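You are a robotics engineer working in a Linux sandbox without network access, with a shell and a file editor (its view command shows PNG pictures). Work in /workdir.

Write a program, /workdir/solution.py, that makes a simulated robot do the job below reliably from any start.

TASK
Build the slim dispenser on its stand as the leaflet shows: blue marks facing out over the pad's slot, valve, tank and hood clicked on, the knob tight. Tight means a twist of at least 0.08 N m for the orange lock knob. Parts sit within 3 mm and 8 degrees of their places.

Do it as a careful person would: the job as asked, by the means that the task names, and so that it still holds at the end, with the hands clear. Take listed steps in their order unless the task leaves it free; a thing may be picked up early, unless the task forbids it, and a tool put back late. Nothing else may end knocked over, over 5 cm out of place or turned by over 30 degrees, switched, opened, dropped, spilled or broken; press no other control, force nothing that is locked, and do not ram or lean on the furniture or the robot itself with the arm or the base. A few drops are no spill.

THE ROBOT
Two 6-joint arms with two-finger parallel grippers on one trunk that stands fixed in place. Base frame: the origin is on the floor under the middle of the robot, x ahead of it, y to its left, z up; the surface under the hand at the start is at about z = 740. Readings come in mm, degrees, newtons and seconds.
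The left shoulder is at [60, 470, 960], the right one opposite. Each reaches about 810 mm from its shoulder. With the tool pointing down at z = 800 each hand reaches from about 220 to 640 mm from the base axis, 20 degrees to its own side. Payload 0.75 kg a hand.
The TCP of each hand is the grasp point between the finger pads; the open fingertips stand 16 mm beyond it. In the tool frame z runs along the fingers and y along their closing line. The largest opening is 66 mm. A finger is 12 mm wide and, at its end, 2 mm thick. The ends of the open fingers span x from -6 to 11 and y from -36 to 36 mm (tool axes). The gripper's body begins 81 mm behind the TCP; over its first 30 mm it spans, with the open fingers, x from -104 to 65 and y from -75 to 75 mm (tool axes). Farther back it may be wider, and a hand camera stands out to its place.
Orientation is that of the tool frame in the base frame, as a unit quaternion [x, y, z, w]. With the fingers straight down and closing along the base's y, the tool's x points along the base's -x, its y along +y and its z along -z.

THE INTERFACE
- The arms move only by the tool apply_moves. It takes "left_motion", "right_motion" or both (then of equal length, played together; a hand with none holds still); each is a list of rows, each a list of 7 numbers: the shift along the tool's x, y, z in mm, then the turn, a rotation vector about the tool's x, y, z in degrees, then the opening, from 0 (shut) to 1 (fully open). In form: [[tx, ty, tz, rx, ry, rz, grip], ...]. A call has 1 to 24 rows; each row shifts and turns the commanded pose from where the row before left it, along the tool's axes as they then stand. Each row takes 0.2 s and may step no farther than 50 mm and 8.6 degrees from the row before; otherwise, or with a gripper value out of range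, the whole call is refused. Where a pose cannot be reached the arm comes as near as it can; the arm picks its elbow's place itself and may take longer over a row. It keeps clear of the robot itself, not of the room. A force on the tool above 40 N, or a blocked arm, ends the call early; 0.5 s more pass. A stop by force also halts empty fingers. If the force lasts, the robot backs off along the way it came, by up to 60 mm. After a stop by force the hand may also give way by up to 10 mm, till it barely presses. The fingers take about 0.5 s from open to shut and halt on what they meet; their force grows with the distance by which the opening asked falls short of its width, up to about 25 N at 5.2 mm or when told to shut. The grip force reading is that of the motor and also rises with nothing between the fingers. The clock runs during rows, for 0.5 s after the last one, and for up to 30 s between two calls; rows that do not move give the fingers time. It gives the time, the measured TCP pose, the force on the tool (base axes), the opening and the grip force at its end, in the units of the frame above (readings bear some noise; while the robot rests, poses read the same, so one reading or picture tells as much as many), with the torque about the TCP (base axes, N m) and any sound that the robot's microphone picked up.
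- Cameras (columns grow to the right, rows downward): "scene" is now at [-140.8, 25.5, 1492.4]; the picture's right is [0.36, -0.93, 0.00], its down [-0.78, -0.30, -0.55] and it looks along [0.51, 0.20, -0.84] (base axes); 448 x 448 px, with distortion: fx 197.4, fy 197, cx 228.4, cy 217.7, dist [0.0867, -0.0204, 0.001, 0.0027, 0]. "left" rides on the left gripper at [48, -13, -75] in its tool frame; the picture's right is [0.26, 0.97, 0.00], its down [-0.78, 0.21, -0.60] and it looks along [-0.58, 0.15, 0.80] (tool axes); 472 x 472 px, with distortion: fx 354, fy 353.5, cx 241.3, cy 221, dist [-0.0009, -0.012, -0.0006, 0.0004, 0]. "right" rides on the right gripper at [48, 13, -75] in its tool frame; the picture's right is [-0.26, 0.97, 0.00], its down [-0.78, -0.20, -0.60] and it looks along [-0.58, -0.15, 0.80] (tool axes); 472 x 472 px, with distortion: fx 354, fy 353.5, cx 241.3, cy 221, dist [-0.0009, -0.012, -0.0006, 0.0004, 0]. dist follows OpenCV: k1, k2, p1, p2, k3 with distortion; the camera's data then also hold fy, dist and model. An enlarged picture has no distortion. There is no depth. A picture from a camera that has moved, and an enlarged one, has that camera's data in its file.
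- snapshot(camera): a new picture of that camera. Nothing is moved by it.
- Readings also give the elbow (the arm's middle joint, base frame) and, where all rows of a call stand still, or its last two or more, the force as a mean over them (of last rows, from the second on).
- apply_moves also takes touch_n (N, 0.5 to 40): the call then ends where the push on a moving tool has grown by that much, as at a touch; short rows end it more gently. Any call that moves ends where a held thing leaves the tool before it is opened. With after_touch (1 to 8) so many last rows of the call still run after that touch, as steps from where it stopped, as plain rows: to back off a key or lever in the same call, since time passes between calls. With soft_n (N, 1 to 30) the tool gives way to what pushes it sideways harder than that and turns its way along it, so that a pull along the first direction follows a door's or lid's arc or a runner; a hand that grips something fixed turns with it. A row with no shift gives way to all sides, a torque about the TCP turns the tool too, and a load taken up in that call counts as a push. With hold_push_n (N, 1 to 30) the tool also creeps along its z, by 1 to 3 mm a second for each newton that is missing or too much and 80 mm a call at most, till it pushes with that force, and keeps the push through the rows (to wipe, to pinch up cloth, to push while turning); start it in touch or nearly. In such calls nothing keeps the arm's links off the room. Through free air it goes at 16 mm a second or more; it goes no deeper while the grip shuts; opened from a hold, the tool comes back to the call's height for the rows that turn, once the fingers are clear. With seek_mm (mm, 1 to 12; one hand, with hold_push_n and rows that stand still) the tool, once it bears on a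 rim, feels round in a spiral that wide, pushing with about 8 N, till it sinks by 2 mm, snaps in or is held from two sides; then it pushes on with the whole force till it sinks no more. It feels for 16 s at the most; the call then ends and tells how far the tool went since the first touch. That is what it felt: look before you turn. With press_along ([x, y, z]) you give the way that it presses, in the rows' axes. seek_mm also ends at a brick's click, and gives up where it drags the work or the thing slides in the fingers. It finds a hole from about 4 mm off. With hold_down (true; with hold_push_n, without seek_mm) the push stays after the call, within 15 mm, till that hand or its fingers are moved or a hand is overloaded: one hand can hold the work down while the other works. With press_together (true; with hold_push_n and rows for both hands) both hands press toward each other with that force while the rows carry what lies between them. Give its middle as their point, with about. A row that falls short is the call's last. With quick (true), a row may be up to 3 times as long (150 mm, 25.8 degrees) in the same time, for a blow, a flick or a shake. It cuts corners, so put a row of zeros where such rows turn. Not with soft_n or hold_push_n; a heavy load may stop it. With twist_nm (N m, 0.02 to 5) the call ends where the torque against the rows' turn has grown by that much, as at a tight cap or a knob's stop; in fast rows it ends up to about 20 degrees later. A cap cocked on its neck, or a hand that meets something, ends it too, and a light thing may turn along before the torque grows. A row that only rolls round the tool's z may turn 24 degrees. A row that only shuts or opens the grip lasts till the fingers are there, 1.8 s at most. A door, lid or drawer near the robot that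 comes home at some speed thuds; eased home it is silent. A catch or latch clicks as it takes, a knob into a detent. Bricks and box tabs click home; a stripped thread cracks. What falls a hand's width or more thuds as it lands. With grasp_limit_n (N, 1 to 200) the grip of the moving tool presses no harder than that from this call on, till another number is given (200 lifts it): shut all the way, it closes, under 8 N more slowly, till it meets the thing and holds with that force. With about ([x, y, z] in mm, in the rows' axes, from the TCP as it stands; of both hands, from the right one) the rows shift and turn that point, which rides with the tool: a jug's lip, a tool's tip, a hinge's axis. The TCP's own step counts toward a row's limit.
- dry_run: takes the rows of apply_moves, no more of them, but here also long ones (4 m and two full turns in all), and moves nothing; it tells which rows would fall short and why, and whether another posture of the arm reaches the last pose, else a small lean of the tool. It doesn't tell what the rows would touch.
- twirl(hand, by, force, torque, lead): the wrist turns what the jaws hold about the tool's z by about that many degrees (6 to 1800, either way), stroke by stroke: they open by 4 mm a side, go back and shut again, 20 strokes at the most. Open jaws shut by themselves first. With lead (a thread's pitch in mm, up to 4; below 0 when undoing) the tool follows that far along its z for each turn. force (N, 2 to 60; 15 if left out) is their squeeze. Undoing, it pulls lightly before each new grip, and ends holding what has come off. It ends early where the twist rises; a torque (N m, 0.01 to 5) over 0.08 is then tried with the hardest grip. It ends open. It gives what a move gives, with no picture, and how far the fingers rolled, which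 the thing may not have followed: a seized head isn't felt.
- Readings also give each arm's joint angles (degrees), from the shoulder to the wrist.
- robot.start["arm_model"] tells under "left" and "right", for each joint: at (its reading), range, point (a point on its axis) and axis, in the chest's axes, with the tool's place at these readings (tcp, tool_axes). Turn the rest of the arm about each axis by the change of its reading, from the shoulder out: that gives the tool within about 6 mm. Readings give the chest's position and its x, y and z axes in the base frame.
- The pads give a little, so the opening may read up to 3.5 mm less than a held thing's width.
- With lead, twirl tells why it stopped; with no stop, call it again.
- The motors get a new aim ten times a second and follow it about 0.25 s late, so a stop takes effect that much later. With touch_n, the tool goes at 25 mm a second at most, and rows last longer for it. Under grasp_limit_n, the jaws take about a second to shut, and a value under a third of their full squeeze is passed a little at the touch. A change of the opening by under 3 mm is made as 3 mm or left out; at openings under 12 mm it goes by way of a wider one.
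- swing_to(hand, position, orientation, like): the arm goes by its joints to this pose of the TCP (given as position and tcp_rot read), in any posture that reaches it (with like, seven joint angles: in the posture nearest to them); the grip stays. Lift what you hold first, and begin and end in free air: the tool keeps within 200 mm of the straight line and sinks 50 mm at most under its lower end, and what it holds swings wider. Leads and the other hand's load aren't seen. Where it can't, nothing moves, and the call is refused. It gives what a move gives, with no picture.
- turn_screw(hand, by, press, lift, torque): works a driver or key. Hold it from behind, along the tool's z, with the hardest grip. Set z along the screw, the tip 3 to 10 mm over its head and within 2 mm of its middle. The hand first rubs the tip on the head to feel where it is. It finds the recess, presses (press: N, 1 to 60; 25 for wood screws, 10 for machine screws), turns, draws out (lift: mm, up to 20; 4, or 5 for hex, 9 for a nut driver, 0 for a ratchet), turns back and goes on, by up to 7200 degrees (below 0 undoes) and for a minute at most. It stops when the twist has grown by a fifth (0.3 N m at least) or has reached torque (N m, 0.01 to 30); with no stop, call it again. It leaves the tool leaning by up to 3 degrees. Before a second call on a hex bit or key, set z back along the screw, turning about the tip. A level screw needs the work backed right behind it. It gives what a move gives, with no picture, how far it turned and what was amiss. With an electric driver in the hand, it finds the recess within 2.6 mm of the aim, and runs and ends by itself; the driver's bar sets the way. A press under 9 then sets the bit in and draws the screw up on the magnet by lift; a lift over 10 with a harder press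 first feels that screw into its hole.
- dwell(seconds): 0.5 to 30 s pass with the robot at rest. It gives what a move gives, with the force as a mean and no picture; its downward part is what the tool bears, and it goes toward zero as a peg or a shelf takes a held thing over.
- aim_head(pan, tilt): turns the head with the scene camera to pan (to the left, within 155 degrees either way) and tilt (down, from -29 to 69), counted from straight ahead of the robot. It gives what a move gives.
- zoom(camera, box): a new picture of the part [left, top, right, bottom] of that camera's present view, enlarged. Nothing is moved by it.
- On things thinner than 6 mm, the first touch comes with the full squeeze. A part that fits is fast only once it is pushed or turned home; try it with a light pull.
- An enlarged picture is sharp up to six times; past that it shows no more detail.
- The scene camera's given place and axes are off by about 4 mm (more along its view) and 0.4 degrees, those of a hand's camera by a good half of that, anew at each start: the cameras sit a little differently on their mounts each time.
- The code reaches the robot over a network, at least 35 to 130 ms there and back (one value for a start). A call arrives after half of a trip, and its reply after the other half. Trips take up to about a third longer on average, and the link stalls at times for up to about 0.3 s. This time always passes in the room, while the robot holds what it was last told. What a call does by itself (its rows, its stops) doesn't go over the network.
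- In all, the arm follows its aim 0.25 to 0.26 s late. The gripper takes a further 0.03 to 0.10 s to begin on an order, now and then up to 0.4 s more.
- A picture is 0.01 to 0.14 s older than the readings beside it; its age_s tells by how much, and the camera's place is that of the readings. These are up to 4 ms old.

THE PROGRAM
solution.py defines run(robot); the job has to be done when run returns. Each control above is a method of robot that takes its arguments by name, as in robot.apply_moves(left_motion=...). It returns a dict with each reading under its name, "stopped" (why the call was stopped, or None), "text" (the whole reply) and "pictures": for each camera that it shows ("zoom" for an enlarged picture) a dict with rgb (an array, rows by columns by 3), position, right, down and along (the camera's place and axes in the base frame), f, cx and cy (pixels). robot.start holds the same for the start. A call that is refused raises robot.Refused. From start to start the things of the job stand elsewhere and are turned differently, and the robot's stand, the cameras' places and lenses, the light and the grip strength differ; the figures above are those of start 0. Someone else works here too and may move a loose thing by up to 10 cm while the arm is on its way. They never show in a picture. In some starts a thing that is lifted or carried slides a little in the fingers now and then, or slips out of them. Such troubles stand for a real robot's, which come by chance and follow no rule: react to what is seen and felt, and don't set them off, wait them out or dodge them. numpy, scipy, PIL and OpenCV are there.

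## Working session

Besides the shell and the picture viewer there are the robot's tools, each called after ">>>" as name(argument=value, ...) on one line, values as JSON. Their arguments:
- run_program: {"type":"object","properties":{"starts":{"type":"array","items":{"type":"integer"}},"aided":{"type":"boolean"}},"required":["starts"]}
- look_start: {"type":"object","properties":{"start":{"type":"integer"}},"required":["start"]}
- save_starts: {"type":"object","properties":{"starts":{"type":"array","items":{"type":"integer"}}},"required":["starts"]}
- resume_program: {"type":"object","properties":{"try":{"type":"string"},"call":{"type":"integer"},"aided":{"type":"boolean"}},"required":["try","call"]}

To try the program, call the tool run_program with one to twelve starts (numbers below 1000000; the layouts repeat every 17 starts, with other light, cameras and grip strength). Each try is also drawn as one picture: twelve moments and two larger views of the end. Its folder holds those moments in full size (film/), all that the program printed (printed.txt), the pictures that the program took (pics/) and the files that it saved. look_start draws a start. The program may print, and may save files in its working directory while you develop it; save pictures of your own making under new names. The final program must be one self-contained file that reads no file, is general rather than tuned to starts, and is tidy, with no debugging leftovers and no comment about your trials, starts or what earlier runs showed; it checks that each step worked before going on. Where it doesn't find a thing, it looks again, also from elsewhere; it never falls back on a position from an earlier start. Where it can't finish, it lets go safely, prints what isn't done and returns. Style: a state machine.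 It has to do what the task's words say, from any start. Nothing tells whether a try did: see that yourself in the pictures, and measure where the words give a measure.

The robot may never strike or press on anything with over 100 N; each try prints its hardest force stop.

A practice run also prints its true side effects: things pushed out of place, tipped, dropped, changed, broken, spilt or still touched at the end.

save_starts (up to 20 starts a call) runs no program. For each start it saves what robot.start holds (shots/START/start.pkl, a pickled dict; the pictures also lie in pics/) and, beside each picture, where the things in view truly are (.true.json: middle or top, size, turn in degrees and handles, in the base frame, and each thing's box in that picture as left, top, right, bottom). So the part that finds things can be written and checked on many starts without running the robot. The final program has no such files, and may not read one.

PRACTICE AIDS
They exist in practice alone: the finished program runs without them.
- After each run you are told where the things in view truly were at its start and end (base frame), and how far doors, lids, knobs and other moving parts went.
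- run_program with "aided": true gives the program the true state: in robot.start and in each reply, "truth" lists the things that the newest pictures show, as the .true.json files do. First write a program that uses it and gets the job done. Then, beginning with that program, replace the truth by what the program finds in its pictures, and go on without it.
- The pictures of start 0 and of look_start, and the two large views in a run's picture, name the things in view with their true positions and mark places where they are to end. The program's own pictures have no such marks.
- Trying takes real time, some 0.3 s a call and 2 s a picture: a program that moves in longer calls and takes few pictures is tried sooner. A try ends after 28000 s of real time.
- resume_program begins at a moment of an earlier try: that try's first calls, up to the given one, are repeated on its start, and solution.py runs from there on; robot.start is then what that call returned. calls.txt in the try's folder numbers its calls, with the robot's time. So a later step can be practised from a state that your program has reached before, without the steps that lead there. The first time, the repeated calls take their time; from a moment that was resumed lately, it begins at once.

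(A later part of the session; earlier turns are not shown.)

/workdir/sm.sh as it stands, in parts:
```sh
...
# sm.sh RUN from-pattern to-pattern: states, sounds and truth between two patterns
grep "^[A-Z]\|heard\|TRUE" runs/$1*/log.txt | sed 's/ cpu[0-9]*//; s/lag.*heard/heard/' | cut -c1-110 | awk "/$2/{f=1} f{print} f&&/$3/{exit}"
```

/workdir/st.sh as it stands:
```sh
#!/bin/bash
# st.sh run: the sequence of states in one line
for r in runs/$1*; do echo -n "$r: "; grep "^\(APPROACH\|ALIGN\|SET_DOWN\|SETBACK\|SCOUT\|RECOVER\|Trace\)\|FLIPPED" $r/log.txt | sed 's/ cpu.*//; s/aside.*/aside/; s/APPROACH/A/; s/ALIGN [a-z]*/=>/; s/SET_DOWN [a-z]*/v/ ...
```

View /workdir/runs/091_start193/film.png

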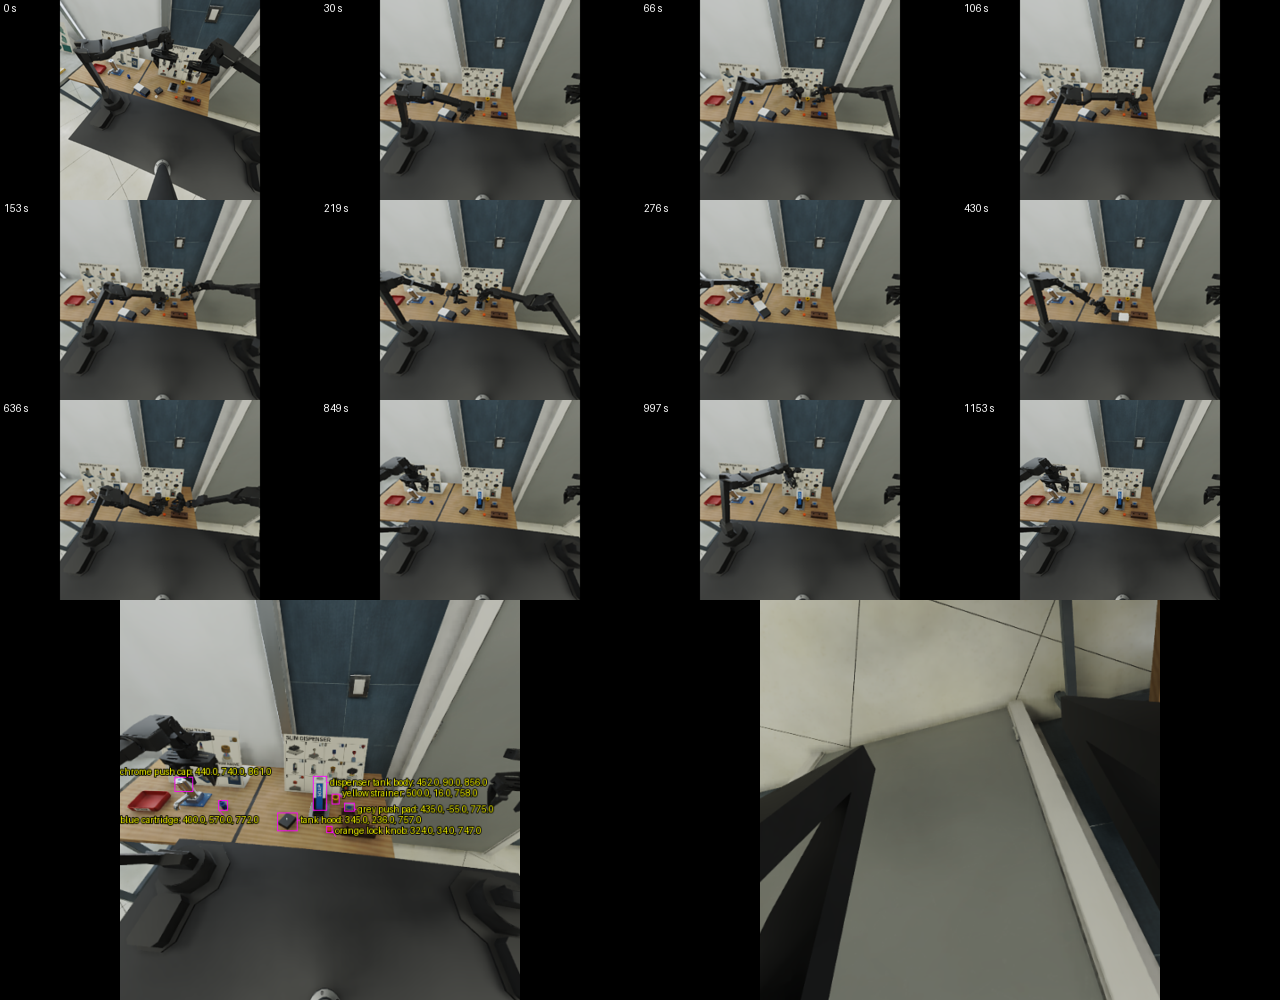

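```bash
cd /workdir; ./st.sh 091_start193 | tr ';' '\n' | tail -n +7 | tr '\n' ';'; echo; grep -n "^[A-Z]\|heard\|TRUE" runs/091_start193/log.txt | sed 's/ cpu[0-9]*//; s/lag.*heard/heard/' | cut -c1-130 | awk '/APPROACH tank/{f=1} f{print}' | grep -v "TRUE" | head -120
```

```text
A tank L 59 20 9.6 aside;SETBACK the tank slipped;RECOVER;A tank L 59 35 9.1 aside;SETBACK the tank does not show in the fingers;RECOVER;SETBACK the tank does not show in the fingers;RECOVER;SETBACK the tank slipped;RECOVER;A tank L 3 45 20.6 aside;v L 3.7 45 14.3 aside;A tank R 59 23 6.7;SETBACK the tank slipped;RECOVER;A tank L 56 20 4.9;SETBACK the tank slipped;RECOVER;A tank L 56 20 6.2;SETBACK the tank slipped;RECOVER;A tank L 56 20 1.9;=> L 56.7 20 1.3;SETBACK the tank is not on its;RECOVER;SCOUT;      FLIPPED tank;SCOUT;SETBACK the valve is nowhere to be seen;RECOVER;SCOUT;SETBACK the valve is nowhere to be seen;RECOVER;;
318:APPROACH tank left 59 20 9.6 aside[ 40.  155.   -0.3] #196
322:GRASP #199
333:LIFT #208
337:CARRY #210
348:SETBACK the tank slipped
349:RECOVER #217
350:SURVEY #218
362:PLAN #225
363:APPROACH tank left 59 35 9.1 aside[ 40.  155.   -0.4] #225
367:GRASP #228
378:LIFT #237
382:CARRY #239
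400:SETBACK the tank does not show in the fingers
401:RECOVER #250
402:LIFT #250
405:SETBACK the tank does not show in the fingers
406:RECOVER #252
407:LIFT #252
408:CARRY #252
410:SETBACK the tank slipped
411:RECOVER #253
412:SURVEY #254
423:PLAN #261
424:APPROACH tank left 3 45 20.6 aside[-139.1   56.1   27.8] #261
428:GRASP #264
439:LIFT #273
443:CARRY #275
466:SET_DOWN tank left 3.7 45 14.3 aside[-139.1   56.1   27.8] #290
472:RELEASE tank [150.5  -6.2 179. ] 1 #295
475:SURVEY #297
487:PLAN #305
488:APPROACH tank right 59 23 6.7 seat #305
493:GRASP #308
504:LIFT #317
508:CARRY #319
513:SETBACK the tank slipped
514:RECOVER #322
515:SURVEY #323
528:PLAN #330
529:APPROACH tank left 56 20 4.9 seat #330
533:GRASP #333
544:LIFT #342
548:CARRY #344
550:SETBACK the tank slipped
551:RECOVER #345
552:SURVEY #346
564:PLAN #353
565:APPROACH tank left 56 20 6.2 seat #353
569:GRASP #356
579:LIFT #365
582:SETBACK the tank slipped
583:RECOVER #367
584:SURVEY #368
595:PLAN #375
596:APPROACH tank left 56 20 1.9 seat #375
601:GRASP #378
616:LIFT #389
620:CARRY #391
642:ALIGN tank left 56.7 20 1.3 seat #405
685:INSERT tank [ 0.6 13.2  0.3] 1 #427
703:CLICK tank [  4.7 -11.6   1.6] 1 #440
706:RELEASE tank [  7.3 -28.5   4. ] 1 #442
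709:VERIFY tank [  7.3 -28.5   4. ] 1 #444
717:SETBACK the tank is not on its seat
718:RECOVER #447
719:SURVEY #447
729:SCOUT #456
793:SCOUT #503
842:SETBACK the valve is nowhere to be seen
843:RECOVER #541
844:SURVEY #541
852:SCOUT #547
886:SETBACK the valve is nowhere to be seen
887:RECOVER #572
888:SURVEY #572
```

```bash
cd /workdir; sed -n '600,730p' runs/091_start193/log.txt | sed 's/ cpu[0-9]*//' | cut -c1-200
```

```text
      132 True tank s=0.46 p=1.00 v=0.46 d=[ 1.4 -7.8 -0.9 -0.3 -0.2 -0.5]  at[296.2 132.2 772.9]
GRASP #378
  t580 l4 at[261.2  69.8 815.6] lag[ 1.2  4.  -7.2  0.5  0.6  0.1] F[ 0.  -0.5  1.3] w66.0    
   TRUE  body(262, 47, 773, 90, 154)
      133 None tank s=0.17 p=0.47 v=0.46 d=[-1.9  0.2  0.2 -0.2 -0.6 -0.3]  at[296.2 132.2 772.9]
      134 True knob s=0.67 p=0.55 v=0.14 d=[ 1.1 -4.2  1.8 -0.4 -0.5 -1.4]  at[329.3  39.  747. ]
      135 True tank s=0.57 p=0.86 v=0.49 d=[ 2.5 -2.5  0.2  0.3  0.9  0.4]  at[298.5 130.1 773. ]
  t584 l6 at[267.5  72.2 793.1] lag[ 2.1  3.5 -4.4  0.3  0.2 -0.2] F[-1.7  0.   0.4] w66.0    
   TRUE  body(262, 48, 773, 90, 154)
      136 True tank s=0.59 p=0.73 v=0.47 d=[-0.2  0.1 -1.1  0.3 -0.1  0.3]  at[298.5 130.3 773. ]
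  t585 l3 at[270.8  73.7 785.7] lag[ 0.6  4.4 -5.8  0.6  0.4 -0.2] F[ 0.2 -0.7  1.2] w66.0    
      137 True tank s=0.59 p=0.74 v=0.46 d=[-0.  -0.2  0.2  0.1  0.   0.1]  at[298.5 130.3 773. ]
  t587 l2 at[270.1  75.3 781.5] lag[ 0.2  4.6 -5.8  0.6  0.3  0. ] F[ 0.2 -0.6  0.4] w66.0    
  t588 l1 at[270.5  75.6 781.1] lag[-0.2  4.3 -5.4  0.5  0.4  0. ] F[ 0.3 -2.2  3.8] w55.2  {'grasp_limit_n': 200}  
   TRUE  body(262, 47, 773, 90, 153)
      138 True tank s=0.59 p=0.74 v=0.46 d=[ 0.7 -0.4 -0.2  0.2  0.5 -0.4]  at[299.2 129.9 772.8] inhand[-0.1  0.  -0.4] [ 0.2 -0.2  0.5]
LIFT #389
  t590 l5 at[271.9  75.5 813.6] lag[ 3.  -4.6 11.3 -1.7 -0.4 -0.3] F[-0.4 -0.4 -3.3] w55.2    
   TRUE  body(265, 47, 805, 90, 154)
      139 True tank s=0.58 p=0.80 v=0.47 d=[-0.  0. -0.  0.  0.  0.]  at[300.5 130.3 805.3] inhand[-0.1  0.  -0.3] [ 0.2 -0.2  0.5]
CARRY #391
  t593 l5 at[318.1  90.  849. ] lag[ 3.  -1.3  7.8 -0.9 -0.7  0.6] F[ 1.8 -3.5 -2.4] w55.2    
   TRUE  body(325, 56, 844, 90, 178)
      140 True tank s=0.58 p=1.00 v=0.47 d=[-0.8 -0.1  1.5  2.1 -0.   0.9]  at[328.9 145.4 842.7] inhand[-0.1 -0.1  0. ] [ 0.   2.2 -0. ]
  t596 l5 at[356.2  94.5 899. ] lag[ 4.7  0.6  7.6 -0.8 -1.   0.4] F[ 0.9 -3.4 -1.8] w55.2    
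   TRUE  body(373, 59, 908, 71, -148)
      141 True tank s=0.58 p=0.94 v=0.47 d=[ 1.  -0.6 -0.2 -0.4 -0.2 -1.1]  at[355.5 141.  879.9] inhand[-0.8 -0.1 -0.1] [0.2 1.2 0.5]
  t598 l5 at[390.5  99.7 952.6] lag[ 4.   1.5  7.7 -0.9 -0.9  0.1] F[ 1.5 -3.7 -1.2] w55.2    
   TRUE  body(409, 70, 977, 44, -111)
      142 True tank s=0.65 p=0.79 v=0.48 d=[-0.9 -2.8  1.9 -0.6  2.5 -0.2]  at[387.6 126.5 920.6] inhand[-3.3 -1.1 -1.1] [2.1 2.9 0.5]
  t600 l5 at[ 412.   102.4 1009.2] lag[ 3.5  1.3  9.1 -0.7 -1.1  0.2] F[ 1.  -3.5 -1.6] w55.2    
   TRUE  body(424, 83, 1045, 14, -93)
      143 True tank s=0.63 p=0.78 v=0.48 d=[-0.1  0.1  0.4  0.1  0.2  0.2]  at[415.6 105.8 969.6] inhand[-3.7 -1.  -1.2] [1.9 3.2 0.5]
  t602 l4 at[418.8 103.5 996.7] lag[ 2.7 -0.3 -4.6  0.6 -0.1  0.1] F[-0.6 -0.9  0.4] w55.2    
   TRUE  body(427, 87, 1033, 3, -90)
      144 True tank s=0.66 p=0.73 v=0.49 d=[-0.1 -0.2 -0.2  0.  -0.1 -0.4]  at[425.7  95.  956.8] inhand[-3.4 -1.2 -1.2] [2.2 3.1 0.7]
   TRUE  body(427, 87, 1032, 3, -90)
      145 True tank s=0.66 p=0.73 v=0.48 d=[-0.  -0.1 -0.1 -0.   0.  -0.1]  at[425.6  95.  956.8] inhand[-3.4 -1.2 -1.2] [2.3 3.1 0.7]
      145 None stand 
  t604 r1 at[ 278.7 -476.9 1047.4] lag[ 1.9  0.6  3.8 -1.5 -0.1 -0. ] F[0.7 0.  0.9] w66.0    
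  t610 r24 at[377.5 -65.4 949.7] lag[ 2.2  2.2 -1.8 -0.4 -0.6 -0. ] F[-2.2 -1.7  1.3] w66.0    
  t612 r7 at[366.6 -17.1 853.8] lag[ 1.4  0.6 -4.8 -0.3 -0.1 -0.1] F[-1.  -1.9  0.7] w66.0    
ALIGN tank left 56.7 20 1.3 seat #405
   TRUE  body(428, 87, 1031, 3, -90)
      146 True tank s=0.67 p=0.73 v=0.48 d=[-0.1 -0.1 -0.1 -0.   0.  -0.1]  at[426.   95.3 953.9] inhand[-3.3 -1.3 -1.2] [2.3 3.2 0.7]
      146 None stand 
      147 True stand s=0.69 p=0.99 v=0.80 d=[-0.4  1.5 -0.9 -0.2 -0.1 -0.3] 
      147 False tank s=0.32 p=0.44 v=0.84 d=[ 2.2 -5.   8.1 -2.1  0.4  0.6]  at[426.   95.3 953.9] inhand[-3.3 -1.3 -1.2] [2.3 3.2 0.7]
   TRUE  body(428, 87, 1030, 3, -90)
      148 True stand s=0.69 p=1.00 v=0.80 d=[ 0.   0.1 -0.1 -0.  -0.1 -0.1] 
      148 False tank s=0.28 p=0.38 v=0.83 d=[ 0.6 -7.1  7.2 -1.8  1.  -2. ]  at[426.   95.3 953.9] inhand[-3.3 -1.3 -1.2] [2.3 3.2 0.7]
  t616 l4 at[418.  104.2 973.3] lag[-1.  -0.5 -2.8  0.5 -0.3 -0.2] F[ 0.7  0.2 -0.8] w55.2    
   TRUE  body(425, 87, 1011, 0, -88)
      149 True tank s=0.67 p=0.73 v=0.48 d=[-0.  -0.  -0.  -0.   0.1 -0. ]  seat[ 2.1 -0.8 82. ] [ 0.1 -0.1 -0.1] inhand[-3.3 -1.3 -1.2] [2.4 3.2 0.7]
      149 None stand 
      150 True stand s=0.68 p=0.99 v=0.78 d=[ 1.6 -0.1  0.5  0.1  0.  -0.2] 
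      150 False tank s=0.44 p=0.38 v=0.82 d=[ 3.8 -3.4  9.9 -0.7  0.3  1. ]  seat[ 2.1 -0.8 82. ] [ 0.2 -0.1 -0.1] inhand[-3.3 -1.3 -1.2] [2.4 3.2 0.7]
      151 True stand s=0.68 p=1.00 v=0.79 d=[ 0.7 -0.   0.1  0.1  0.1 -0.1] 
      151 False tank s=0.43 p=0.38 v=0.82 d=[ 3.6 -3.1  9.8 -0.7  0.3  1.1]  seat[ 2.1 -0.8 82. ] [ 0.2 -0.1 -0.1] inhand[-3.3 -1.3 -1.2] [2.4 3.2 0.7]
  t621 l15 at[415.4 105.8 918.3] lag[-0.6 -2.2 -3.7  0.5  0.  -0.3] F[ 0.5 -1.   0.5] w55.2    
   TRUE  body(422, 86, 954, 0, -88)
      152 True tank s=0.68 p=0.73 v=0.48 d=[ 0.  -0.   0.  -0.   0.1 -0. ]  seat[-1.  -1.4 26.2] [ 0.  -0.  -0.5] inhand[-3.3 -1.3 -1.2] [2.4 3.2 0.7]
      152 None stand 
      153 True stand s=0.68 p=0.99 v=0.78 d=[ 0.7  0.1  0.2  0.   0.1 -0.1] 
      153 True tank s=0.46 p=0.73 v=0.73 d=[ 1.2 -6.2 30.6 -0.1  0.4 -3.3]  seat[-0.4 -7.8 56.8] [-0.1  0.3 -3.6] inhand[-3.3 -1.3 -1.2] [2.4 3.2 0.7]
  t625 l7 at[415.3 111.9 881.1] lag[ 0.1 -3.   0.6 -0.  -0.7  0.2] F[-0.6  1.8  0. ] w55.2    
   TRUE  body(422, 92, 917, 1, -84)
      154 True tank s=0.66 p=0.73 v=0.48 d=[-0. -0. -0. -0. -0. -0.]  seat[ 0.8 -2.  17.9] [-0.4  0.  -0.1] inhand[-3.3 -1.3 -1.2] [2.4 3.2 0.7]
      154 None stand 
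      155 False tank s=0.33 p=0.54 v=0.86 d=[-0.4  0.3  1.6 -0.1  0.2 -0.8]  seat[ 0.8 -2.  17.9] [-0.4  0.  -0.1] inhand[-3.3 -1.3 -1.2] [2.4 3.2 0.7]
      155 True stand s=0.69 p=0.99 v=0.71 d=[ 0.2  0.   0.1  0.1 -0.   0. ] 
      156 True stand s=0.68 p=1.00 v=0.72 d=[ 0.1  0.   0.   0.  -0.  -0. ] 
      156 False tank s=0.42 p=0.68 v=0.84 d=[-0.3  0.4 15.9 -1.   0.7 -0.9]  seat[ 0.7 -2.  17.9] [-0.4  0.  -0.1] inhand[-3.3 -1.3 -1.2] [2.4 3.2 0.7]
  t628 l2 at[413.8 116.2 874.4] lag[-1.1  0.1 -1.5  0.5 -0.5 -0.3] F[-0.4  0.4  0. ] w55.2    
   TRUE  body(420, 97, 910, 1, -84)
      157 True tank s=0.67 p=0.73 v=0.48 d=[-0. -0.  0.  0.  0. -0.]  seat[-0.5  1.1 10.9] [-1.  -0.1  0.2] inhand[-3.3 -1.3 -1.2] [2.4 3.2 0.7]
      157 None stand 
      158 False tank s=0.40 p=0.73 v=0.83 d=[-0.8  0.6 21.5 -0.1  0.1 -1. ]  seat[-0.5  1.1 10.9] [-1.  -0.1  0.2] inhand[-3.3 -1.3 -1.2] [2.4 3.2 0.7]
      158 True stand s=0.69 p=0.98 v=0.65 d=[ 0.  -0.1 -0.   0.   0.  -0. ] 
      159 False tank s=0.41 p=0.81 v=0.81 d=[-0.8  0.8 29.  -0.2  0.1 -1.1]  seat[-0.5  1.1 10.9] [-1.  -0.1  0.2] inhand[-3.3 -1.3 -1.2] [2.4 3.2 0.7]
      159 True stand s=0.68 p=0.98 v=0.65 d=[ 0.  -0.1  0.   0.1  0.  -0. ] 
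  t630 l1 at[413.7 116.3 874.1] lag[ 1.   0.9 -1.2  0.4 -0.3 -0.1] F[-0.5 -0.4 -0.7] w55.2    
  t631 l1 at[415.  113.3 876.7] lag[ 2.  -2.4  0.2  0.3 -0.4  0.1] F[-1.1  2.7  0.1] w55.2    
  t632 l1 at[415.  113.2 876.8] lag[ 1.8 -2.5  3.2  0.  -0.6  0.1] F[-2.4  1.2 -0.1] w55.2    
  t633 l1 at[414.9 113.3 876.7] lag[ 1.6 -2.8  5.5 -0.1 -0.7  0.1] F[-0.1  2.3 -0.8] w55.2    
INSERT tank [ 0.6 13.2  0.3] 1 #427
  t634 l1 at[413.5 117.2 873.3] lag[ 0.  -0.9  1.   0.1 -0.7 -0.2] F[ 0.5 -1.9 -0.5] w55.2    
  t634 l1 at[414.5 114.  872.1] lag[ 0.7 -4.7  0.8  0.4 -0.4 -0.2] F[0.2 3.2 0.5] w55.2    
  t635 l1 at[414.3 113.6 871.1] lag[ 0.8 -4.2  0.2  0.3 -0.5 -0.3] F[-0.3  1.6  0.6] w55.2    
  t636 l1 at[414.6 113.  869.8] lag[ 0.7 -4.   0.2  0.3 -0.5 -0.3] F[-1.   2.9  0.2] w55.2    
  t637 l1 at[414.6 112.9 868.9] lag[ 0.7 -3.8 -0.2  0.1 -0.5 -0.3] F[-0.6  2.3  0.2] w55.2    
  t638 l1 at[414.6 112.7 866.2] lag[ 1.1 -3.3  0.4 -0.1 -0.6 -0.3] F[-0.5  1.3  1.1] w55.2    
  t639 l1 at[414.6 112.7 864.9] lag[ 1.  -3.4 -0.4 -0.  -0.6 -0.2] F[0.4 1.6 0.5] w55.2    
  t640 l1 at[414.7 112.7 862.2] lag[ 0.8 -3.3  0.7 -0.2 -0.7 -0.4] F[-1.   2.7  0.6] w55.2    
  t641 l4 at[412.5 116.5 853.5] lag[-0.5  0.8 -3.7  0.9  0.2 -0.2] F[ 1.   0.5 -0.9] w55.2    
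   TRUE  body(420, 97, 888, 1, -83)
      160 True tank s=0.61 p=0.73 v=0.47 d=[ 0.1  0.2 -1.  -0.  -0.1  0.4]  seat[ -3.2   3.4 -12. ] [-0.1  1.   1.4] inhand[-2.4 -1.1 -0.8] [2.1 3.1 0.6]
      161 True tank s=0.65 p=0.73 v=0.48 d=[-0.1 -0.2  0.8 -0.   0.1 -0.3]  seat[ -3.3   3.3 -11.6] [-0.   1.   1.3] inhand[-2.9 -1.2 -1. ] [2.2 3.1 0.7]
      161 None stand 
      162 False tank s=0.38 p=0.77 v=0.73 d=[-0.8 -0.2 17.6  0.4 -0.1 -1.4]  seat[ -3.3   3.3 -11.6] [-0.   1.   1.3] inhand[-2.9 -1.2 -1. ] [2.2 3.1 0.7]
      162 True stand s=0.70 p=0.98 v=0.54 d=[ 0.  -0.   0.   0.   0.1  0.1] 
      163 False tank s=0.40 p=0.87 v=0.72 d=[-0.1  0.4 35.9  0.   0.1 -1.6]  seat[ -3.3   3.3 -11.6] [-0.1  1.   1.3] inhand[-2.9 -1.2 -1. ] [2.2 3.1 0.7]
      163 True stand s=0.68 p=0.97 v=0.54 d=[-0.  -0.1  0.1  0.   0.1  0.1] 
CLICK tank [  4.7 -11.6   1.6] 1 #440
  t645 l4 at[407.9 121.9 832.8] lag[ 0.4 -1.8 -3.9  0.4  0.4 -0.2] F[0.2 2.9 3.7] w55.2    
  t646 l4 at[416.5 103.8 836.7] lag[ 1.7 -2.9  0.3  0.2 -0.3 -0.2] F[-1.   2.8 -0.1] w55.2    
RELEASE tank [  7.3 -28.5   4. ] 1 #442
  t648 l1 at[417.1 102.8 837.2] lag[ 1.1 -1.9 -0.2  0.  -0.   0. ] F[-0.4  1.2  0.7] w66.0    
  t650 l8 at[360.4  95.6 868.4] lag[-0.6 -0.9  6.2 -0.2 -0.  -0.2] F[ 0.9 -2.2 -1. ] w66.0    
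VERIFY tank [  7.3 -28.5   4. ] 1 #444
   TRUE  valve(427, 93, 833, 11) body(452, 90, 856, 17, -86)
      164 None tank s=0.31 p=0.90 v=0.45 d=[-1.1  5.7  4.6  0.4  0.9 -0.4]  seat[ -2.2  -7.  -28.5] [0.9 2.8 2.7]
      164 None stand 
      165 False tank s=0.20 p=0.84 v=0.91 d=[ 14.6 -13.1  21.6   2.4   1.2  -0.7]  seat[ -2.2  -7.  -28.5] [0.9 2.8 2.7]
      165 True stand s=0.66 p=0.89 v=0.33 d=[ 0.   0.  -0.1  0.1  0.   0.1] 
      166 False tank s=0.19 p=0.84 v=0.91 d=[ 14.9 -13.1  22.7   1.7   1.1  -1. ]  seat[ -2.2  -7.  -28.5] [0.9 2.8 2.7]
      166 True stand s=0.67 p=0.89 v=0.33 d=[ 0.1  0.1 -0.   0.1  0.   0.1] 
SETBACK the tank is not on its seat
RECOVER #447
SURVEY #447
  t657 l21 at[ 293.9  459.9 1054.7] lag[ 0.3 -0.6  2.1  0.6 -0.  -0.1] F[ 1.7 -1.1  1.8] w66.0    
  t663 r24 at[ 335.4 -315.7 1018. ] lag[ 0.7 -1.9  1.4 -1.2 -0.4 -0.6] F[3.  0.9 0.1] w66.0    
  t665 r8 at[ 281.  -477.3 1049.4] lag[ 0.9 -2.2  2.9 -1.7 -0.2 -0.7] F[ 0.9 -0.6  0.3] w66.0    
      167 True hood s=0.87 p=1.00 v=1.00 d=[ 0.2  0.4 -0.1 -0.3  0.4  0.2]  at[349.3 241.5 757. ]
      167 True pad s=0.92 p=1.00 v=0.80 d=[ 0.  -0.1 -0.   0.1 -0.  -0. ]  at[442.1 -49.4 775.6]
      167 True strainer s=0.86 p=1.00 v=1.00 d=[ 0.1 -0.  -0.1  0.   0.1  0.1]  at[507.   21.8 758.4]
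      167 True knob s=0.74 p=1.00 v=1.00 d=[-0.  -0.   0.  -0.  -0.1 -0.5]  at[329.5  39.  747. ]
      seek tank False (np.float32(0.47), array([471.7, 101.3, 773. ]), array([1. , 0.1, 0. ]))
      seek tank True (0.72, array([452.2,  94.7, 863.6]), array([0.3, 0. , 1. ]))
SCOUT #456
  t697 l1 at[ 292.   459.7 1054.4] lag[ 2.2 -0.4  2.4  1.  -0.  -0.1] F[ 0.6 -0.7  0.6] w66.0    
```

```bash
cd /workdir; sed -n '/    def lift/,/    def align/p' src/k_build.py; cat src/g_hand.py
```

```text
    def lift(self):
        """Lifts the part till it is clear of everything."""
        world, hand = self.world, self.hand
        for mm in (rise(world, self.part), 30, 30, 30, 30, 30):
            if hand.arm.touching or (world.room(hand) < 10 and hand.posture(raised(hand.pose, mm)) is not None):
                hand.glide(raised(hand.pose, mm), 7)
                hand.arm.touching = False
        if self.unseen < 2:
            self.inspect()
        return self.carry

    # ----------------------------------------------------------------------- putting in place

    def support(self):
        return self.world.things[SUPPORT[self.part.name]]

    def unsupported(self):
        """Whether the top of the stack has been missed in several views."""
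        return self.support().kind in (TANK, HOOD) and self.support().name not in self.todo and self.support().misses > 2

    def seat(self):
        """Where the part belongs, going by the thing that it goes on."""
        return self.support().pose @ inv(self.support().kind.seat) @ self.part.kind.seat

    def offset(self):
        """How far the part is to the side of its seat and above it, in mm, and how far it is turned from it."""
        error, turns = inv(self.seat()) @ self.part.pose, self.part.kind.turns
        turned = min(gap(error, spin(z=a))[1] for a in turns) if turns else angle(error[:3, 2], UP)
        return np.hypot(error[0, 3], error[1, 3]), error[2, 3], turned

    def mounted(self):
        aside, height, turned = self.offset()
        return aside < 3.5 and turned < 9 and -4 < height < INSIDE[self.part.name] + 0.7

    def placing(self, height=0.0):
        """The tool's pose that holds the part so high over its goal. After misses, the aim circles round the seat
        and turns a little to either side."""
        under, reach = self.support() if self.move.seats else self.world.stand, np.clip(0.25 * (self.pecks - 2), 0, 0.9)
        dither = pose(reach * turn(UP * 137 * self.pecks)[0] + UP * height)
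        goal = under.pose @ inv(under.kind.seat) @ self.move.goal @ spin(z=reach * (0, 1, -1)[self.pecks // 2 % 3])
        return dither @ goal @ self.cant @ inv(self.part.local)

    def goes(self):
        """How many goes a part gets before it is lifted well off and measured afresh."""
        return 8 if self.part.kind is HOOD else 4

    def foot(self):
        return self.part.local[:3, 3]

    def miss(self, height=0.0):
        """From so high over its goal to where the foot of the part is."""
        return self.hand.miss(self.placing(height), self.foot())

    def carry(self):
        """Brings the part over its goal. One that has slid out of measure or will not go in is put down, to be taken anew."""
        world, hand, part = self.world, self.hand, self.part
        askew = self.unseen > 1
        aside = askew or self.setbacks >= PATIENCE or self.pecks >= 3 * self.goes() or self.unsupported()
        move = (Planner(world, part, shun=world.stand.middle if aside else self.shun).first_move()
                or Planner(world, part, shun=world.stand.middle, anywhere=True).first_move())
        if move is None:
            raise Setback('there is no place for the %s' % part.name)
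        self.move, self.cant = move, np.eye(4)
        if askew:
            world.travel(hand, self.placing(LIFT + 15 + TABLE - apply(self.placing(), hand.load())[:, 2].min()))
            return self.set_down
        height = PASSING[part.name] + 30 if move.seats else LIFT
        world.travel(hand, self.placing(height), self.inspect if part.kind is TANK else None)
        self.inspect()
        if not move.seats:
            hand.glide(self.placing(12), 6)
            return self.set_down
        self.watch()
        T = self.outlook()
        if T is not None:
            world.other(hand).arm.set_opening(WIDEST)
            world.travel(world.other(hand), T)
        return self.align

    def outlook(self):
        """A pose from which the other hand sees the part go on, across the first one's line of sight. A box is seen
        over a corner, since square on it shows poorly how it is turned."""
        hand, part, seat = self.hand, self.part, self.seat()
        joint = apply(seat, part.shape.points[::3] * (1, 1, 0) + UP * (RIM[part.name] + 2))
        across = turn(UP * (0, 40, -40)[self.setbacks % 3]) @ unit(joint.mean(0) - hand.camera.pose[:3, 3])

        def dislike(way):
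            square = max(0.38 * (1 - way[2] ** 2) - abs(np.prod(way @ seat[:3, :2])), 0)
            return 2 * (way @ across) ** 2 + 9 * square * (part.kind in (TANK, HOOD))

        helper = self.world.other(hand)
        return vantage(self.world, helper, joint, (30, 45, 58), (170, 230, 300, 380), dislike, hand.posture(self.placing()))

    def watch(self):
        """Measures the part against what it goes on, with each camera that has them in sight, and gives what each one
        tells. Where a camera misses it, the part or the arm is not where it seems, and it looks again with more doubt."""
        world, part = self.world, self.part
        site = np.r_[part.corners, apply(world.stand.pose, BASE if part.kind.seat[2, 3] < 100 else TOP)]
        things = list(dict.fromkeys([part, self.support(), world.stand] + [world.things['tank']] * (part.kind is PAD)))
        before, seen = part.pose, []
        if part.name in MARKS and part.sure < 1:
            world.look(world.head, [part])
        if part.kind is HOOD:
            world.look(world.head, things, np.r_[site, self.support().corners])
        for hand in (self.hand, world.other(self.hand)):
            if hand.lens.covers(part.corners) and gap(hand.camera.pose, part.pose)[0] < 450:
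                seen.append(world.look(hand.lens, things, site))
                if seen[-1] is False:
                    frame, doubt = (self.hand.tool, spread(5.0, 1.0)) if self.hand.held else (part, spread(3.0, 4.0))
                    frame.loosen(doubt, part.middle)
                    seen[-1] = world.look(hand.lens, things, site)
        if gap(before, part.pose)[1] > 90:
            raise Setback('the %s faces the wrong way' % part.name)
        return seen

    def align(self):


# --------------------------------------------------------------------------- a hand with its camera

FLEX = spread(1.8, 0.6)                 # what the joints' offsets leave unexplained
BODY_SHAPE = Shape([moved(block(*solid.half[:2], -solid.half[2], solid.half[2], 'dark'), solid.placed) for solid in BODY])
LIMB_SHAPE = Shape([block(35, 35, -20, 325, 'dark')])


def beyond(vector, mm):
    """What is left of a vector past its first so many mm."""
    return vector * max(1 - mm / max(np.linalg.norm(vector), 0.1), 0)


class Hand:
    """One arm in terms of where its tool truly is."""

    def __init__(self, link, belief, side):
        self.link, self.side, self.arm = link, side, Arm(link, side)
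        self.chain = self.arm.chain
        self.joints = Joints(belief, self.arm)
        self.tool = Frame(belief, np.eye(4), self.joints, FLEX)
        picture = link.robot.start['pictures'][side]
        self.camera = Frame(belief, inv(self.arm.read) @ camera_of(picture), self.tool, spread(2.4, 0.25))
        self.lens = Lens(link, side, picture, self.camera)
        self.low, self.high = (self.chain.limits + (5, -5)).T
        self.low[[2, 4]] = 20, 14
        self.held, self.held_width, self.drifted_at = None, 0.0, self.arm.read
        self.landed, self.veer = self.pose, np.zeros(3)
        self.home = self.chain.solve(leaning(self.chain.shoulder + (230, 0, 75), 0, 0))

    @property
    def pose(self):
        return self.tool.pose

    @property
    def q(self):
        return self.arm.q + self.joints.offsets

    @property
    def width(self):
        return round(self.arm.width, 1)

    def posture(self, T):
        """True joint angles for a true pose, or None where the arm cannot take it."""
        q = self.chain.solve(T @ inv(self.tool.local))
        return q if self.allows(q) else None

    def allows(self, q):
        return ((self.low < q - self.joints.offsets) & (q - self.joints.offsets < self.high)).all(-1)

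    def elbow(self, T):
        """How far the elbow is bent in a pose; 0 where the arm cannot take it."""
        return 0.0 if self.posture(T) is None else self.posture(T)[2]

    def strain(self, T):
        """How awkward one pose or many are for the arm, from 0 to infinity."""
        q = self.chain.solve(T @ inv(self.tool.local))
        near = np.maximum(self.low + (10, 15, 50, 70, 25, 25) - q, q - self.high + (10, 10, 25, 70, 12, 25))
        return np.where(self.allows(q), (np.maximum(near / (10, 10, 20, 40, 15, 20), 0) ** 2).sum(-1), np.inf)

    def at(self, q):
        return self.chain.tool(q) @ self.tool.local

    def skeleton(self, q):
        """Shoulder, elbow and wrist."""
        moves = self.chain.links(q)
        return np.array([apply(moves[i], self.chain.points[i]) for i in (1, 2, 4)])

    def spheres(self, q):
        """Centres and radii of balls that enclose the arm and its gripper."""
        shoulder, elbow, wrist = self.skeleton(q)
        gripper = apply(self.at(q), [(0, 40, -100), (0, -40, -100), (-65, 0, -120), (35, 0, -100), (0, 0, -45), (0, 0, -5)])
        centres = np.r_[np.linspace(shoulder, elbow, 6), np.linspace(elbow, wrist, 7)[1:], gripper]
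        return centres, np.r_[np.full(12, 45.0), 52, 52, 58, 48, 55, 38]

    def blockers(self, own_view):
        fingers = [(finger_shape(self.width), self.pose)]
        if own_view:
            return fingers
        joints = self.skeleton(self.q)
        limbs = [(LIMB_SHAPE, pose(a, align(UP, b - a))) for a, b in zip(joints, joints[1:])]
        return fingers + [(BODY_SHAPE, self.pose)] + limbs

    def load(self):
        """Points all over the held part, in the tool's frame. One that is not seen where it was may have swung down
        about the fingertips, as far as to hang from them."""
        if not self.held:
            return np.zeros((0, 3))
        points = apply(self.held.local, self.held.kind.surface)
        if not self.held.misses:
            return points
        lies, down = points.mean(0) - TIP, -self.pose[2, :3]
        swing = wrap(heading(down[[2, 0]]) - heading(lies[[2, 0]]))
        return np.concatenate([(points - TIP) @ turn([0, share * swing, 0]).T + TIP for share in np.linspace(0, 1, 5)])

    def pinches(self, T):
        """Whether the held part, lying so, would touch both fingers."""
        points = gripper_points(self.width)[0]
        room = np.min([solid.distance(inv(self.pose) @ T, points) for solid in self.held.kind.solids], axis=0)
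        return room[points[:, 1] > 0].min() + room[points[:, 1] < 0].min() < 3

    def drift(self):
        """Lets go of what was known about the flex, by as much as the arm has moved."""
        mm, degrees = gap(self.drifted_at, self.arm.read)
        if mm + degrees > 0.3:
            kept = np.exp(-(mm / 200 + degrees / 40) ** 2 / 2 - 0.002 - mm / 3000)
            self.tool.fade(kept)
            self.tool.belief.cover[self.tool.slot, self.tool.slot] += (1 - kept ** 2) * FLEX
            self.tool.local, self.drifted_at = blend(np.eye(4), self.tool.local, kept), self.arm.read

    def as_read(self, T):
        q = self.chain.solve(T @ inv(self.tool.local))
        if np.isnan(q).any():
            raise Setback('a pose lies out of reach')
        return q - self.joints.offsets

    @property
    def empty(self):
        return self.arm.width < 0.8

    @property
    def slipped(self):
        return self.held is not None and (self.empty or self.arm.width < self.held_width - 2.5)

    def checked(self, trouble):
        if self.slipped:
            raise Setback('the %s slipped' % self.held.name)
        if trouble:
            raise Setback('the %s arm was stopped: %s' % (self.side, trouble))

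    def follow(self, poses):
        self.checked(self.arm.follow([self.as_read(T) for T in poses]))

    def glide(self, T, mm=12.0):
        """A straight move."""
        self.follow(line(self.pose, T, mm, mm / 3))

    def creep(self, T, point=TIP, mm=4.0):
        """A short move that brings a point of the tool to where the pose has it."""
        self.checked(self.arm.creep(point, -self.miss(T, point), mm))
        self.landed, self.veer = self.pose, np.zeros(3)

    def steer(self, T, point=TIP):
        """Creeps to a pose, or glides where the tool also has to turn."""
        if gap(self.pose, T)[1] > 1.2:
            self.glide(T, 6)
        else:
            self.creep(T, point)

    def descend(self, T, point, rim=0.0):
        """Lets a point of the tool down to where a pose has it, or till it gets no further. The steps are short round
        the height of the rim; below that the tool is guided, and only large errors to the side are steered against."""
        self.arm.touching, owed, step = True, 0.0, 0.0
        for _ in range(20 + int(self.miss(T, point)[2] / 5)):
            miss = self.miss(T, point)
            if miss[2] < -1.5 or owed > (2 if miss[2] < rim + 1 else step + 1):
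                break
            step, aside = np.clip(abs(miss[2] - rim) - 1.5, 1.5, np.clip(miss[2] + 1, 1.5, 5)), miss * (1, 1, 0)
            if miss[2] < rim - 1:
                aside = beyond(aside, 1.3)
            self.creep(pose(-aside - UP * step) @ self.pose, point)
            owed = max(0.8 * owed + step - (miss[2] - self.miss(T, point)[2]) - 0.15 * step, 0)

    def bear(self, forces, enough=lambda: False):
        """Pushes down with one force after the other, as long as the tool stays on what it bears on. Where it strays
        from the place that it crept to, the next push works against that."""
        start = self.pose
        for force in forces:
            astray = beyond(self.miss(self.landed) * (1, 1, 0), 1.5)
            self.veer += astray
            self.checked(self.arm.push(-UP * force, -astray - self.veer))
            if enough() or gap(start, self.pose)[0] > 9 or np.linalg.norm(self.miss(self.landed)[:2]) > 7:
                break

    def withdraw(self, rise=0.0):
        """Lifts the tool by so many mm and backs it off along its z, as far as the arm can without stretching out."""
        start, bent = raised(self.pose, rise), np.clip(self.q[2] - 5, 1, 34)
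        end = next((T for T in (backed(start, mm) for mm in (60, 45, 30, 15)) if self.elbow(T) > bent), start)
        way = line(self.pose, start, 5) + line(start, end, 12)
        self.follow([T for T in way if np.isfinite(self.chain.solve(T @ inv(self.tool.local))).all()])
        self.arm.touching = False

    def miss(self, T, point=TIP):
        """From where a pose has a point of the tool to where it is."""
        return apply(self.pose, point) - apply(T, point)

    def twist_about(self, point):
        """The torque on the tool about the upright through a point, in N m."""
        return self.arm.reading('moment')[2] + np.cross(self.pose[:3, 3] - point, self.arm.force)[2] / 1000

    def swing(self, route, check=None):
        """A move through the postures of a route, in short pieces where there is something to check on the way."""
        stops = [self.arm.q] + [q - self.joints.offsets for q in route]
        postures = [q for a, b in zip(stops, stops[1:]) for q in self.arm.sweep(a, b, 22.0 if self.held else 35.0)]
        while check and len(postures) > 7:
            self.checked(self.arm.follow(postures[:5]))
            postures = postures[5:]
            check()
        self.checked(self.arm.follow(postures))


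class Lens:
    """Takes enlarged pictures of given places."""

    def __init__(self, link, name, picture, frame):
        self.link, self.name, self.frame = link, name, frame
        self.f, self.centre, self.size = picture['f'], np.array([picture['cx'], picture['cy']]), len(picture['rgb'])

    def pixels(self, points):
        local = apply(inv(self.frame.pose), points)
        return self.centre + self.f * local[..., :2] / np.maximum(local[..., 2:], 1.0)

    def covers(self, points, share=0.2):
        return (np.abs(self.pixels(points) - self.size / 2) < self.size / 2).all(-1).mean() > share

    def view(self, points=None, margin=0.0):
        """A picture of the points with so many mm round them; of everything where none are given."""
        low, high = np.zeros(2), np.full(2, self.size)
        if points is not None:
            uv = self.pixels(points)
            extra = self.f * margin / np.linalg.norm(points - self.frame.pose[:3, 3], axis=1).min()
            low, high = np.clip(uv.min(0) - extra, 0, self.size), np.clip(uv.max(0) + extra, 0, self.size)
        half = max((high - low).max(), self.size / 6) / 2
        middle = np.clip((low + high) / 2, half, self.size - half)
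        return View(self.link.zoom(self.name, [*(middle - half), *(middle + half)]), self.frame)
```

```bash
cd /workdir; sed -n '505,600p' runs/091_start193/log.txt | sed 's/ cpu[0-9]*//' | grep -v "True \(hood\|pad\|strainer\|knob\|stand\|rack\|holder\)" | cut -c1-190; cat vs.py | head -20
```

```text
  t459 r5 at[278.6 -14.1 822.8] lag[ 1.   3.  11.1  1.3 -0.7 -0.3] F[-0.8 -0.5 -1.9] w58.5    
   TRUE  body(276, 67, 805, 90, -179)
      116 True tank s=0.81 p=0.95 v=0.96 d=[ 0.   0.1 -0.  -0.   0.1  0.1]  at[279.3  74.1 804.2] inhand[ 0.4 -0.2 -0.5] [-0.2 -0.   0.1]
CARRY #319
  t462 r5 at[286.8  -5.7 872. ] lag[ 1.9  1.2 11.2  1.5 -0.1 -0.8] F[ 0.1  0.5 -3.5] w58.5    
   TRUE  body(305, 72, 859, 94, -129)
      117 True tank s=0.77 p=0.84 v=0.96 d=[ 0.   0.1 -0.1 -0.  -0.  -0. ]  at[309.   80.1 858.9] inhand[-0.  -0.   0.1] [ 0.  0. -0.]
  t464 r5 at[305.1   8.3 906.2] lag[ 0.6  0.5 10.4  1.  -0.1 -0.4] F[ 0.6 -0.6 -1.3] w0.0   stopped in row 5 (right hand): the held thing left the tool; the commanded pose is now the measure
SETBACK the tank slipped
RECOVER #322
SURVEY #323
  t470 r18 at[ 281.6 -475.  1048.1] lag[-1.  -1.3  3.1 -1.5  0.1 -0.1] F[ 1.7 -0.4  0.2] w0.0    
   TRUE  body(295, 131, 773, 90, 156) hood(340, 226, 757, 0, -112)
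      118 False hood s=0.23 p=0.74 v=1.00 d=[-0.2  0.1 -0.  -0.  -0.  -0.1]  at[340.3 221.4 756.9]
      118 False knob s=0.33 p=0.96 v=1.00 d=[ 0.1 -0.1  0.1  0.   0.  -0.7]  at[326.8  42.1 746.9]
      seek tank True (0.83, array([299.5, 135.6, 773. ]), array([-0.4, -0.9, -0. ]))
      seek hood True (0.85, array([343.9, 231.6, 757. ]), array([ 0., -0.,  1.]))
      seek knob True (0.74, array([329.4,  38.9, 747. ]), array([-0.,  0.,  1.]))
      118 True valve s=0.83 p=0.98 v=1.00 d=[ 0.1  0.  -0.   0.   0.   0. ]  seat[ 0.3 -0.1  0.2] [0. 0. 0.]
      118 True pump s=0.62 p=0.92 v=0.65 d=[ 0.   0.   0.   0.1 -0.1 -0. ]  seat[ 0.  -0.5 -0.3] [-0.6 -0.  -0. ]
      118 None nozzle  seat[-0.4  0.  -0.4] [ 0.3 -0.1 -0. ]
PLAN #330
APPROACH tank left 56 20 4.9 seat #330
  t490 l1 at[ 293.4  456.9 1053.6] lag[-0.8 -0.2  1.5  1.  -0.2  0.2] F[-0.7  1.   0.4] w66.0    
  t494 l18 at[257.1  66.6 857.5] lag[ 1.8 -3.2 -0.3 -0.2 -0.2  0.8] F[-1.2  3.1  0.7] w66.0    
      119 True tank s=0.75 p=0.91 v=0.97 d=[-0.1  0.8 -0.5  0.  -0.1 -0.3]  at[299.4 136.  773. ]
GRASP #333
  t496 l4 at[268.9  82.  817.6] lag[-0.1  3.  -4.5  0.6  0.4  0.7] F[-0.6 -0.7  1.5] w66.0    
      120 True tank s=0.77 p=0.84 v=0.99 d=[ 0.3 -0.2  0.2 -0.  -0.2  0.3]  at[299.5 136.  773. ]
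  t499 l6 at[269.6  87.9 798. ] lag[-0.3  2.7 -5.3  0.6  0.4  0.7] F[ 0.9 -0.8 -0.1] w66.0    
      121 True tank s=0.77 p=0.68 v=1.00 d=[ 0.1  0.3  0.   0.  -0.   0.1]  at[299.6 136.1 773. ]
  t500 l3 at[270.8  91.1 786.8] lag[ 0.1  3.  -5.   0.6  0.4  0.8] F[-0.3 -0.4  0.5] w66.0    
      122 True tank s=0.76 p=0.70 v=1.00 d=[-0.1 -0.  -0.1  0.1  0.1 -0.1]  at[299.6 136.1 773. ]
  t502 l1 at[272.5  92.1 784.2] lag[-0.7  3.4 -5.1  0.6  0.4  0.7] F[ 1.  -0.1  0.5] w66.0    
  t503 l1 at[272.7  92.4 784. ] lag[-0.9  3.1 -4.9  0.6  0.4  0.7] F[-0.7 -0.7  2.4] w55.2  {'grasp_limit_n': 200}  
   TRUE  body(296, 131, 773, 90, 156)
      123 True tank s=0.77 p=0.71 v=1.00 d=[ 0.7  0.2  0.2  0.  -0.   0.4]  at[300.2 136.2 773.2] inhand[-0.2  0.1 -0.2] [-0.3  0.  -0.4]
LIFT #342
  t506 l5 at[273.6  90.5 819.8] lag[ 1.8 -3.6  9.7 -1.4 -0.3  0.1] F[ 0.   0.3 -2.5] w55.2    
   TRUE  body(297, 130, 809, 90, 157) hood(340, 227, 757, 0, -113)
      124 True tank s=0.71 p=0.71 v=1.00 d=[ 0.1 -0.   0.  -0.  -0.  -0. ]  at[301.  134.9 809.1] inhand[-0.2  0.1 -0.3] [-0.3  0.  -0.4]
CARRY #344
  t509 l5 at[260.1 112.  891.8] lag[-8.   8.9 24.1 -0.3  0.1 -0.3] F[-0.7  1.   0.4] w0.0   stopped in row 4 (left hand): the held thing left the tool; the commanded pose is now the measured
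SETBACK the tank slipped
RECOVER #345
SURVEY #346
  t514 l15 at[ 291.7  457.8 1048.9] lag[-2.   0.1  2.5  1.  -0.3 -0.6] F[ 1.9 -0.2  0.4] w0.0    
   TRUE  body(292, 145, 773, 90, 154) hood(345, 235, 757, 0, -116)
      125 False hood s=0.24 p=0.63 v=1.00 d=[ 0.6 -0.1  0.3  0.  -0.  -0.6]  at[343.9 231.7 757. ]
      seek tank True (0.83, array([295.9, 150. , 773. ]), array([-0.4, -0.9, -0. ]))
      seek hood True (0.85, array([348.9, 241. , 757. ]), array([0., 0., 1.]))
      125 True valve s=0.84 p=0.99 v=1.00 d=[ 0.1 -0.  -0.   0.   0.  -0. ]  seat[ 0.3 -0.1  0.2] [0. 0. 0.]
      125 True pump s=0.64 p=0.92 v=0.65 d=[ 0.   0.   0.   0.1 -0.1 -0. ]  seat[ 0.  -0.5 -0.3] [-0.5 -0.1 -0. ]
      125 None nozzle  seat[-0.4  0.  -0.4] [ 0.3 -0.1 -0. ]
PLAN #353
APPROACH tank left 56 20 6.2 seat #353
  t534 l1 at[ 289.9  457.9 1048.3] lag[-0.2  0.   3.1  1.  -0.5 -0.2] F[-0.2 -0.3  0.4] w66.0    
  t538 l18 at[248.7  74.1 859.9] lag[ 1.2 -3.4 -2.6 -0.3 -0.1 -0.5] F[-2.3  3.3  0.6] w66.0    
      126 True tank s=0.79 p=0.70 v=0.44 d=[-0.9 -1.1 -1.  -0.3 -0.3 -0.1]  at[295.3 149.7 772.9]
GRASP #356
  t540 l5 at[259.9  90.3 814. ] lag[-1.1  3.6 -5.1  0.4  0.3  0.1] F[ 0.5 -1.   1.1] w66.0    
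      127 True tank s=0.74 p=0.67 v=0.46 d=[ 0.5 -0.1 -0.2 -0.  -0.3  0.2]  at[295.5 149.7 772.9]
  t542 l6 at[260.   96.8 794.6] lag[-0.   4.  -4.8  0.6  0.1  0.4] F[ 0.8 -0.2  0.7] w66.0    
      128 True tank s=0.74 p=0.67 v=0.46 d=[ 0.4 -0.3 -0.  -0.  -0.8  0.1]  at[295.5 149.7 772.9]
  t544 l3 at[264.  101.1 785.3] lag[-0.9  3.5 -5.5  0.6  0.1  0.2] F[ 0.5 -0.4  1. ] w66.0    
      129 True tank s=0.74 p=0.60 v=0.46 d=[ 0.3  0.  -0.  -0.2 -0.7  0.1]  at[295.5 149.8 772.9]
  t546 l1 at[263.7 101.3 781.3] lag[-0.6  3.8 -5.1  0.6  0.1  0.2] F[ 0.4 -1.3  1.1] w66.0    
  t546 l1 at[263.9 101.5 781.1] lag[-0.8  3.6 -4.9  0.5  0.2  0.3] F[-0.7 -2.1  5.8] w55.2  {'grasp_limit_n': 200}  
      130 True tank s=0.75 p=0.60 v=0.46 d=[ 0.5 -0.3 -0.2 -0.3 -0.9  0.1]  at[295.9 149.5 772.8] inhand[ 0.2  0.7 -0.3] [-1.2  0.3 -1.1]
LIFT #365
  t549 l5 at[264.2  99.8 815.5] lag[ 1.1 -4.1  9.7 -1.2 -0.1 -0.2] F[ 0.2  0.2 -2.6] w55.2    
  t551 l5 at[263.7  97.8 847.6] lag[ 1.8 -3.1  7.2 -1.1 -0.5 -0.1] F[-0.7 -0.2 -2.4] w0.0   stopped in row 5 (left hand): the held thing left the tool; the commanded pose is now the measured
SETBACK the tank slipped
RECOVER #367
SURVEY #368
  t557 l18 at[ 290.   457.8 1049.4] lag[-0.   0.   2.2  0.9 -0.1  0.8] F[2.5 0.3 1. ] w0.0    
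   TRUE  body(291, 132, 773, 90, 154) hood(345, 236, 757, 0, -116)
      seek tank True (0.84, array([295.7, 136.8, 773. ]), array([-0.4, -0.9, -0. ]))
      131 True valve s=0.83 p=0.99 v=1.00 d=[ 0. -0. -0.  0.  0. -0.]  seat[ 0.3 -0.1  0.2] [0. 0. 0.]
      131 True pump s=0.62 p=0.94 v=0.64 d=[ 0.  -0.   0.   0.1 -0.1 -0. ]  seat[ 0.1 -0.5 -0.3] [-0.5 -0.1 -0. ]
      131 None nozzle  seat[-0.4  0.  -0.4] [ 0.3 -0.1 -0. ]
PLAN #375
APPROACH tank left 56 20 1.9 seat #375
  t574 l1 at[ 287.8  457.4 1048.6] lag[ 2.2  0.4  3.   1.2 -0.4  0.5] F[ 1.4  0.4 -0.1] w66.0    
  t578 l18 at[247.7  58.5 856. ] lag[ 3.3 -2.5 -1.7 -0.3  0.2 -0.6] F[-0.9  2.9  0.5] w66.0    
   TRUE  body(274, 82, 773, 90, 154)
      132 True tank s=0.46 p=1.00 v=0.46 d=[ 1.4 -7.8 -0.9 -0.3 -0.2 -0.5]  at[296.2 132.2 772.9]
"""vs.py [run] n n n-m ... : sheet of overlay pictures"""
import sys,glob,numpy as np
from PIL import Image
a=sys.argv[1:]; run=sorted(glob.glob('runs/*'))[-1]; cols=4; size=None
if not a[0].replace('-','').isdigit() or a[0].startswith('0'): run=sorted(glob.glob('runs/'+a.pop(0)+'*'))[-1]
ns=[]
for x in a:
    if x.startswith('c'): cols=int(x[1:])
    elif x.startswith('s'): size=int(x[1:])
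    else: ns+=list(range(int(x.split('-')[0]),int(x.split('-')[-1])+1))
ims=[Image.open(f'{run}/v{n:03d}.jpg') for n in ns]
size=size or (400 if len(ims)>4 else 472 if len(ims)>1 else max(ims[0].size))
for i in ims: i.thumbnail((size,size))
cols=min(cols,len(ims)); h=max(i.size[1] for i in ims); W=Image.new('RGB',(size*cols,h*((len(ims)+cols-1)//cols)))
for k,i in enumerate(ims): W.paste(i,(k%cols*size,k//cols*h))
W.save('/tmp/a.png')
```

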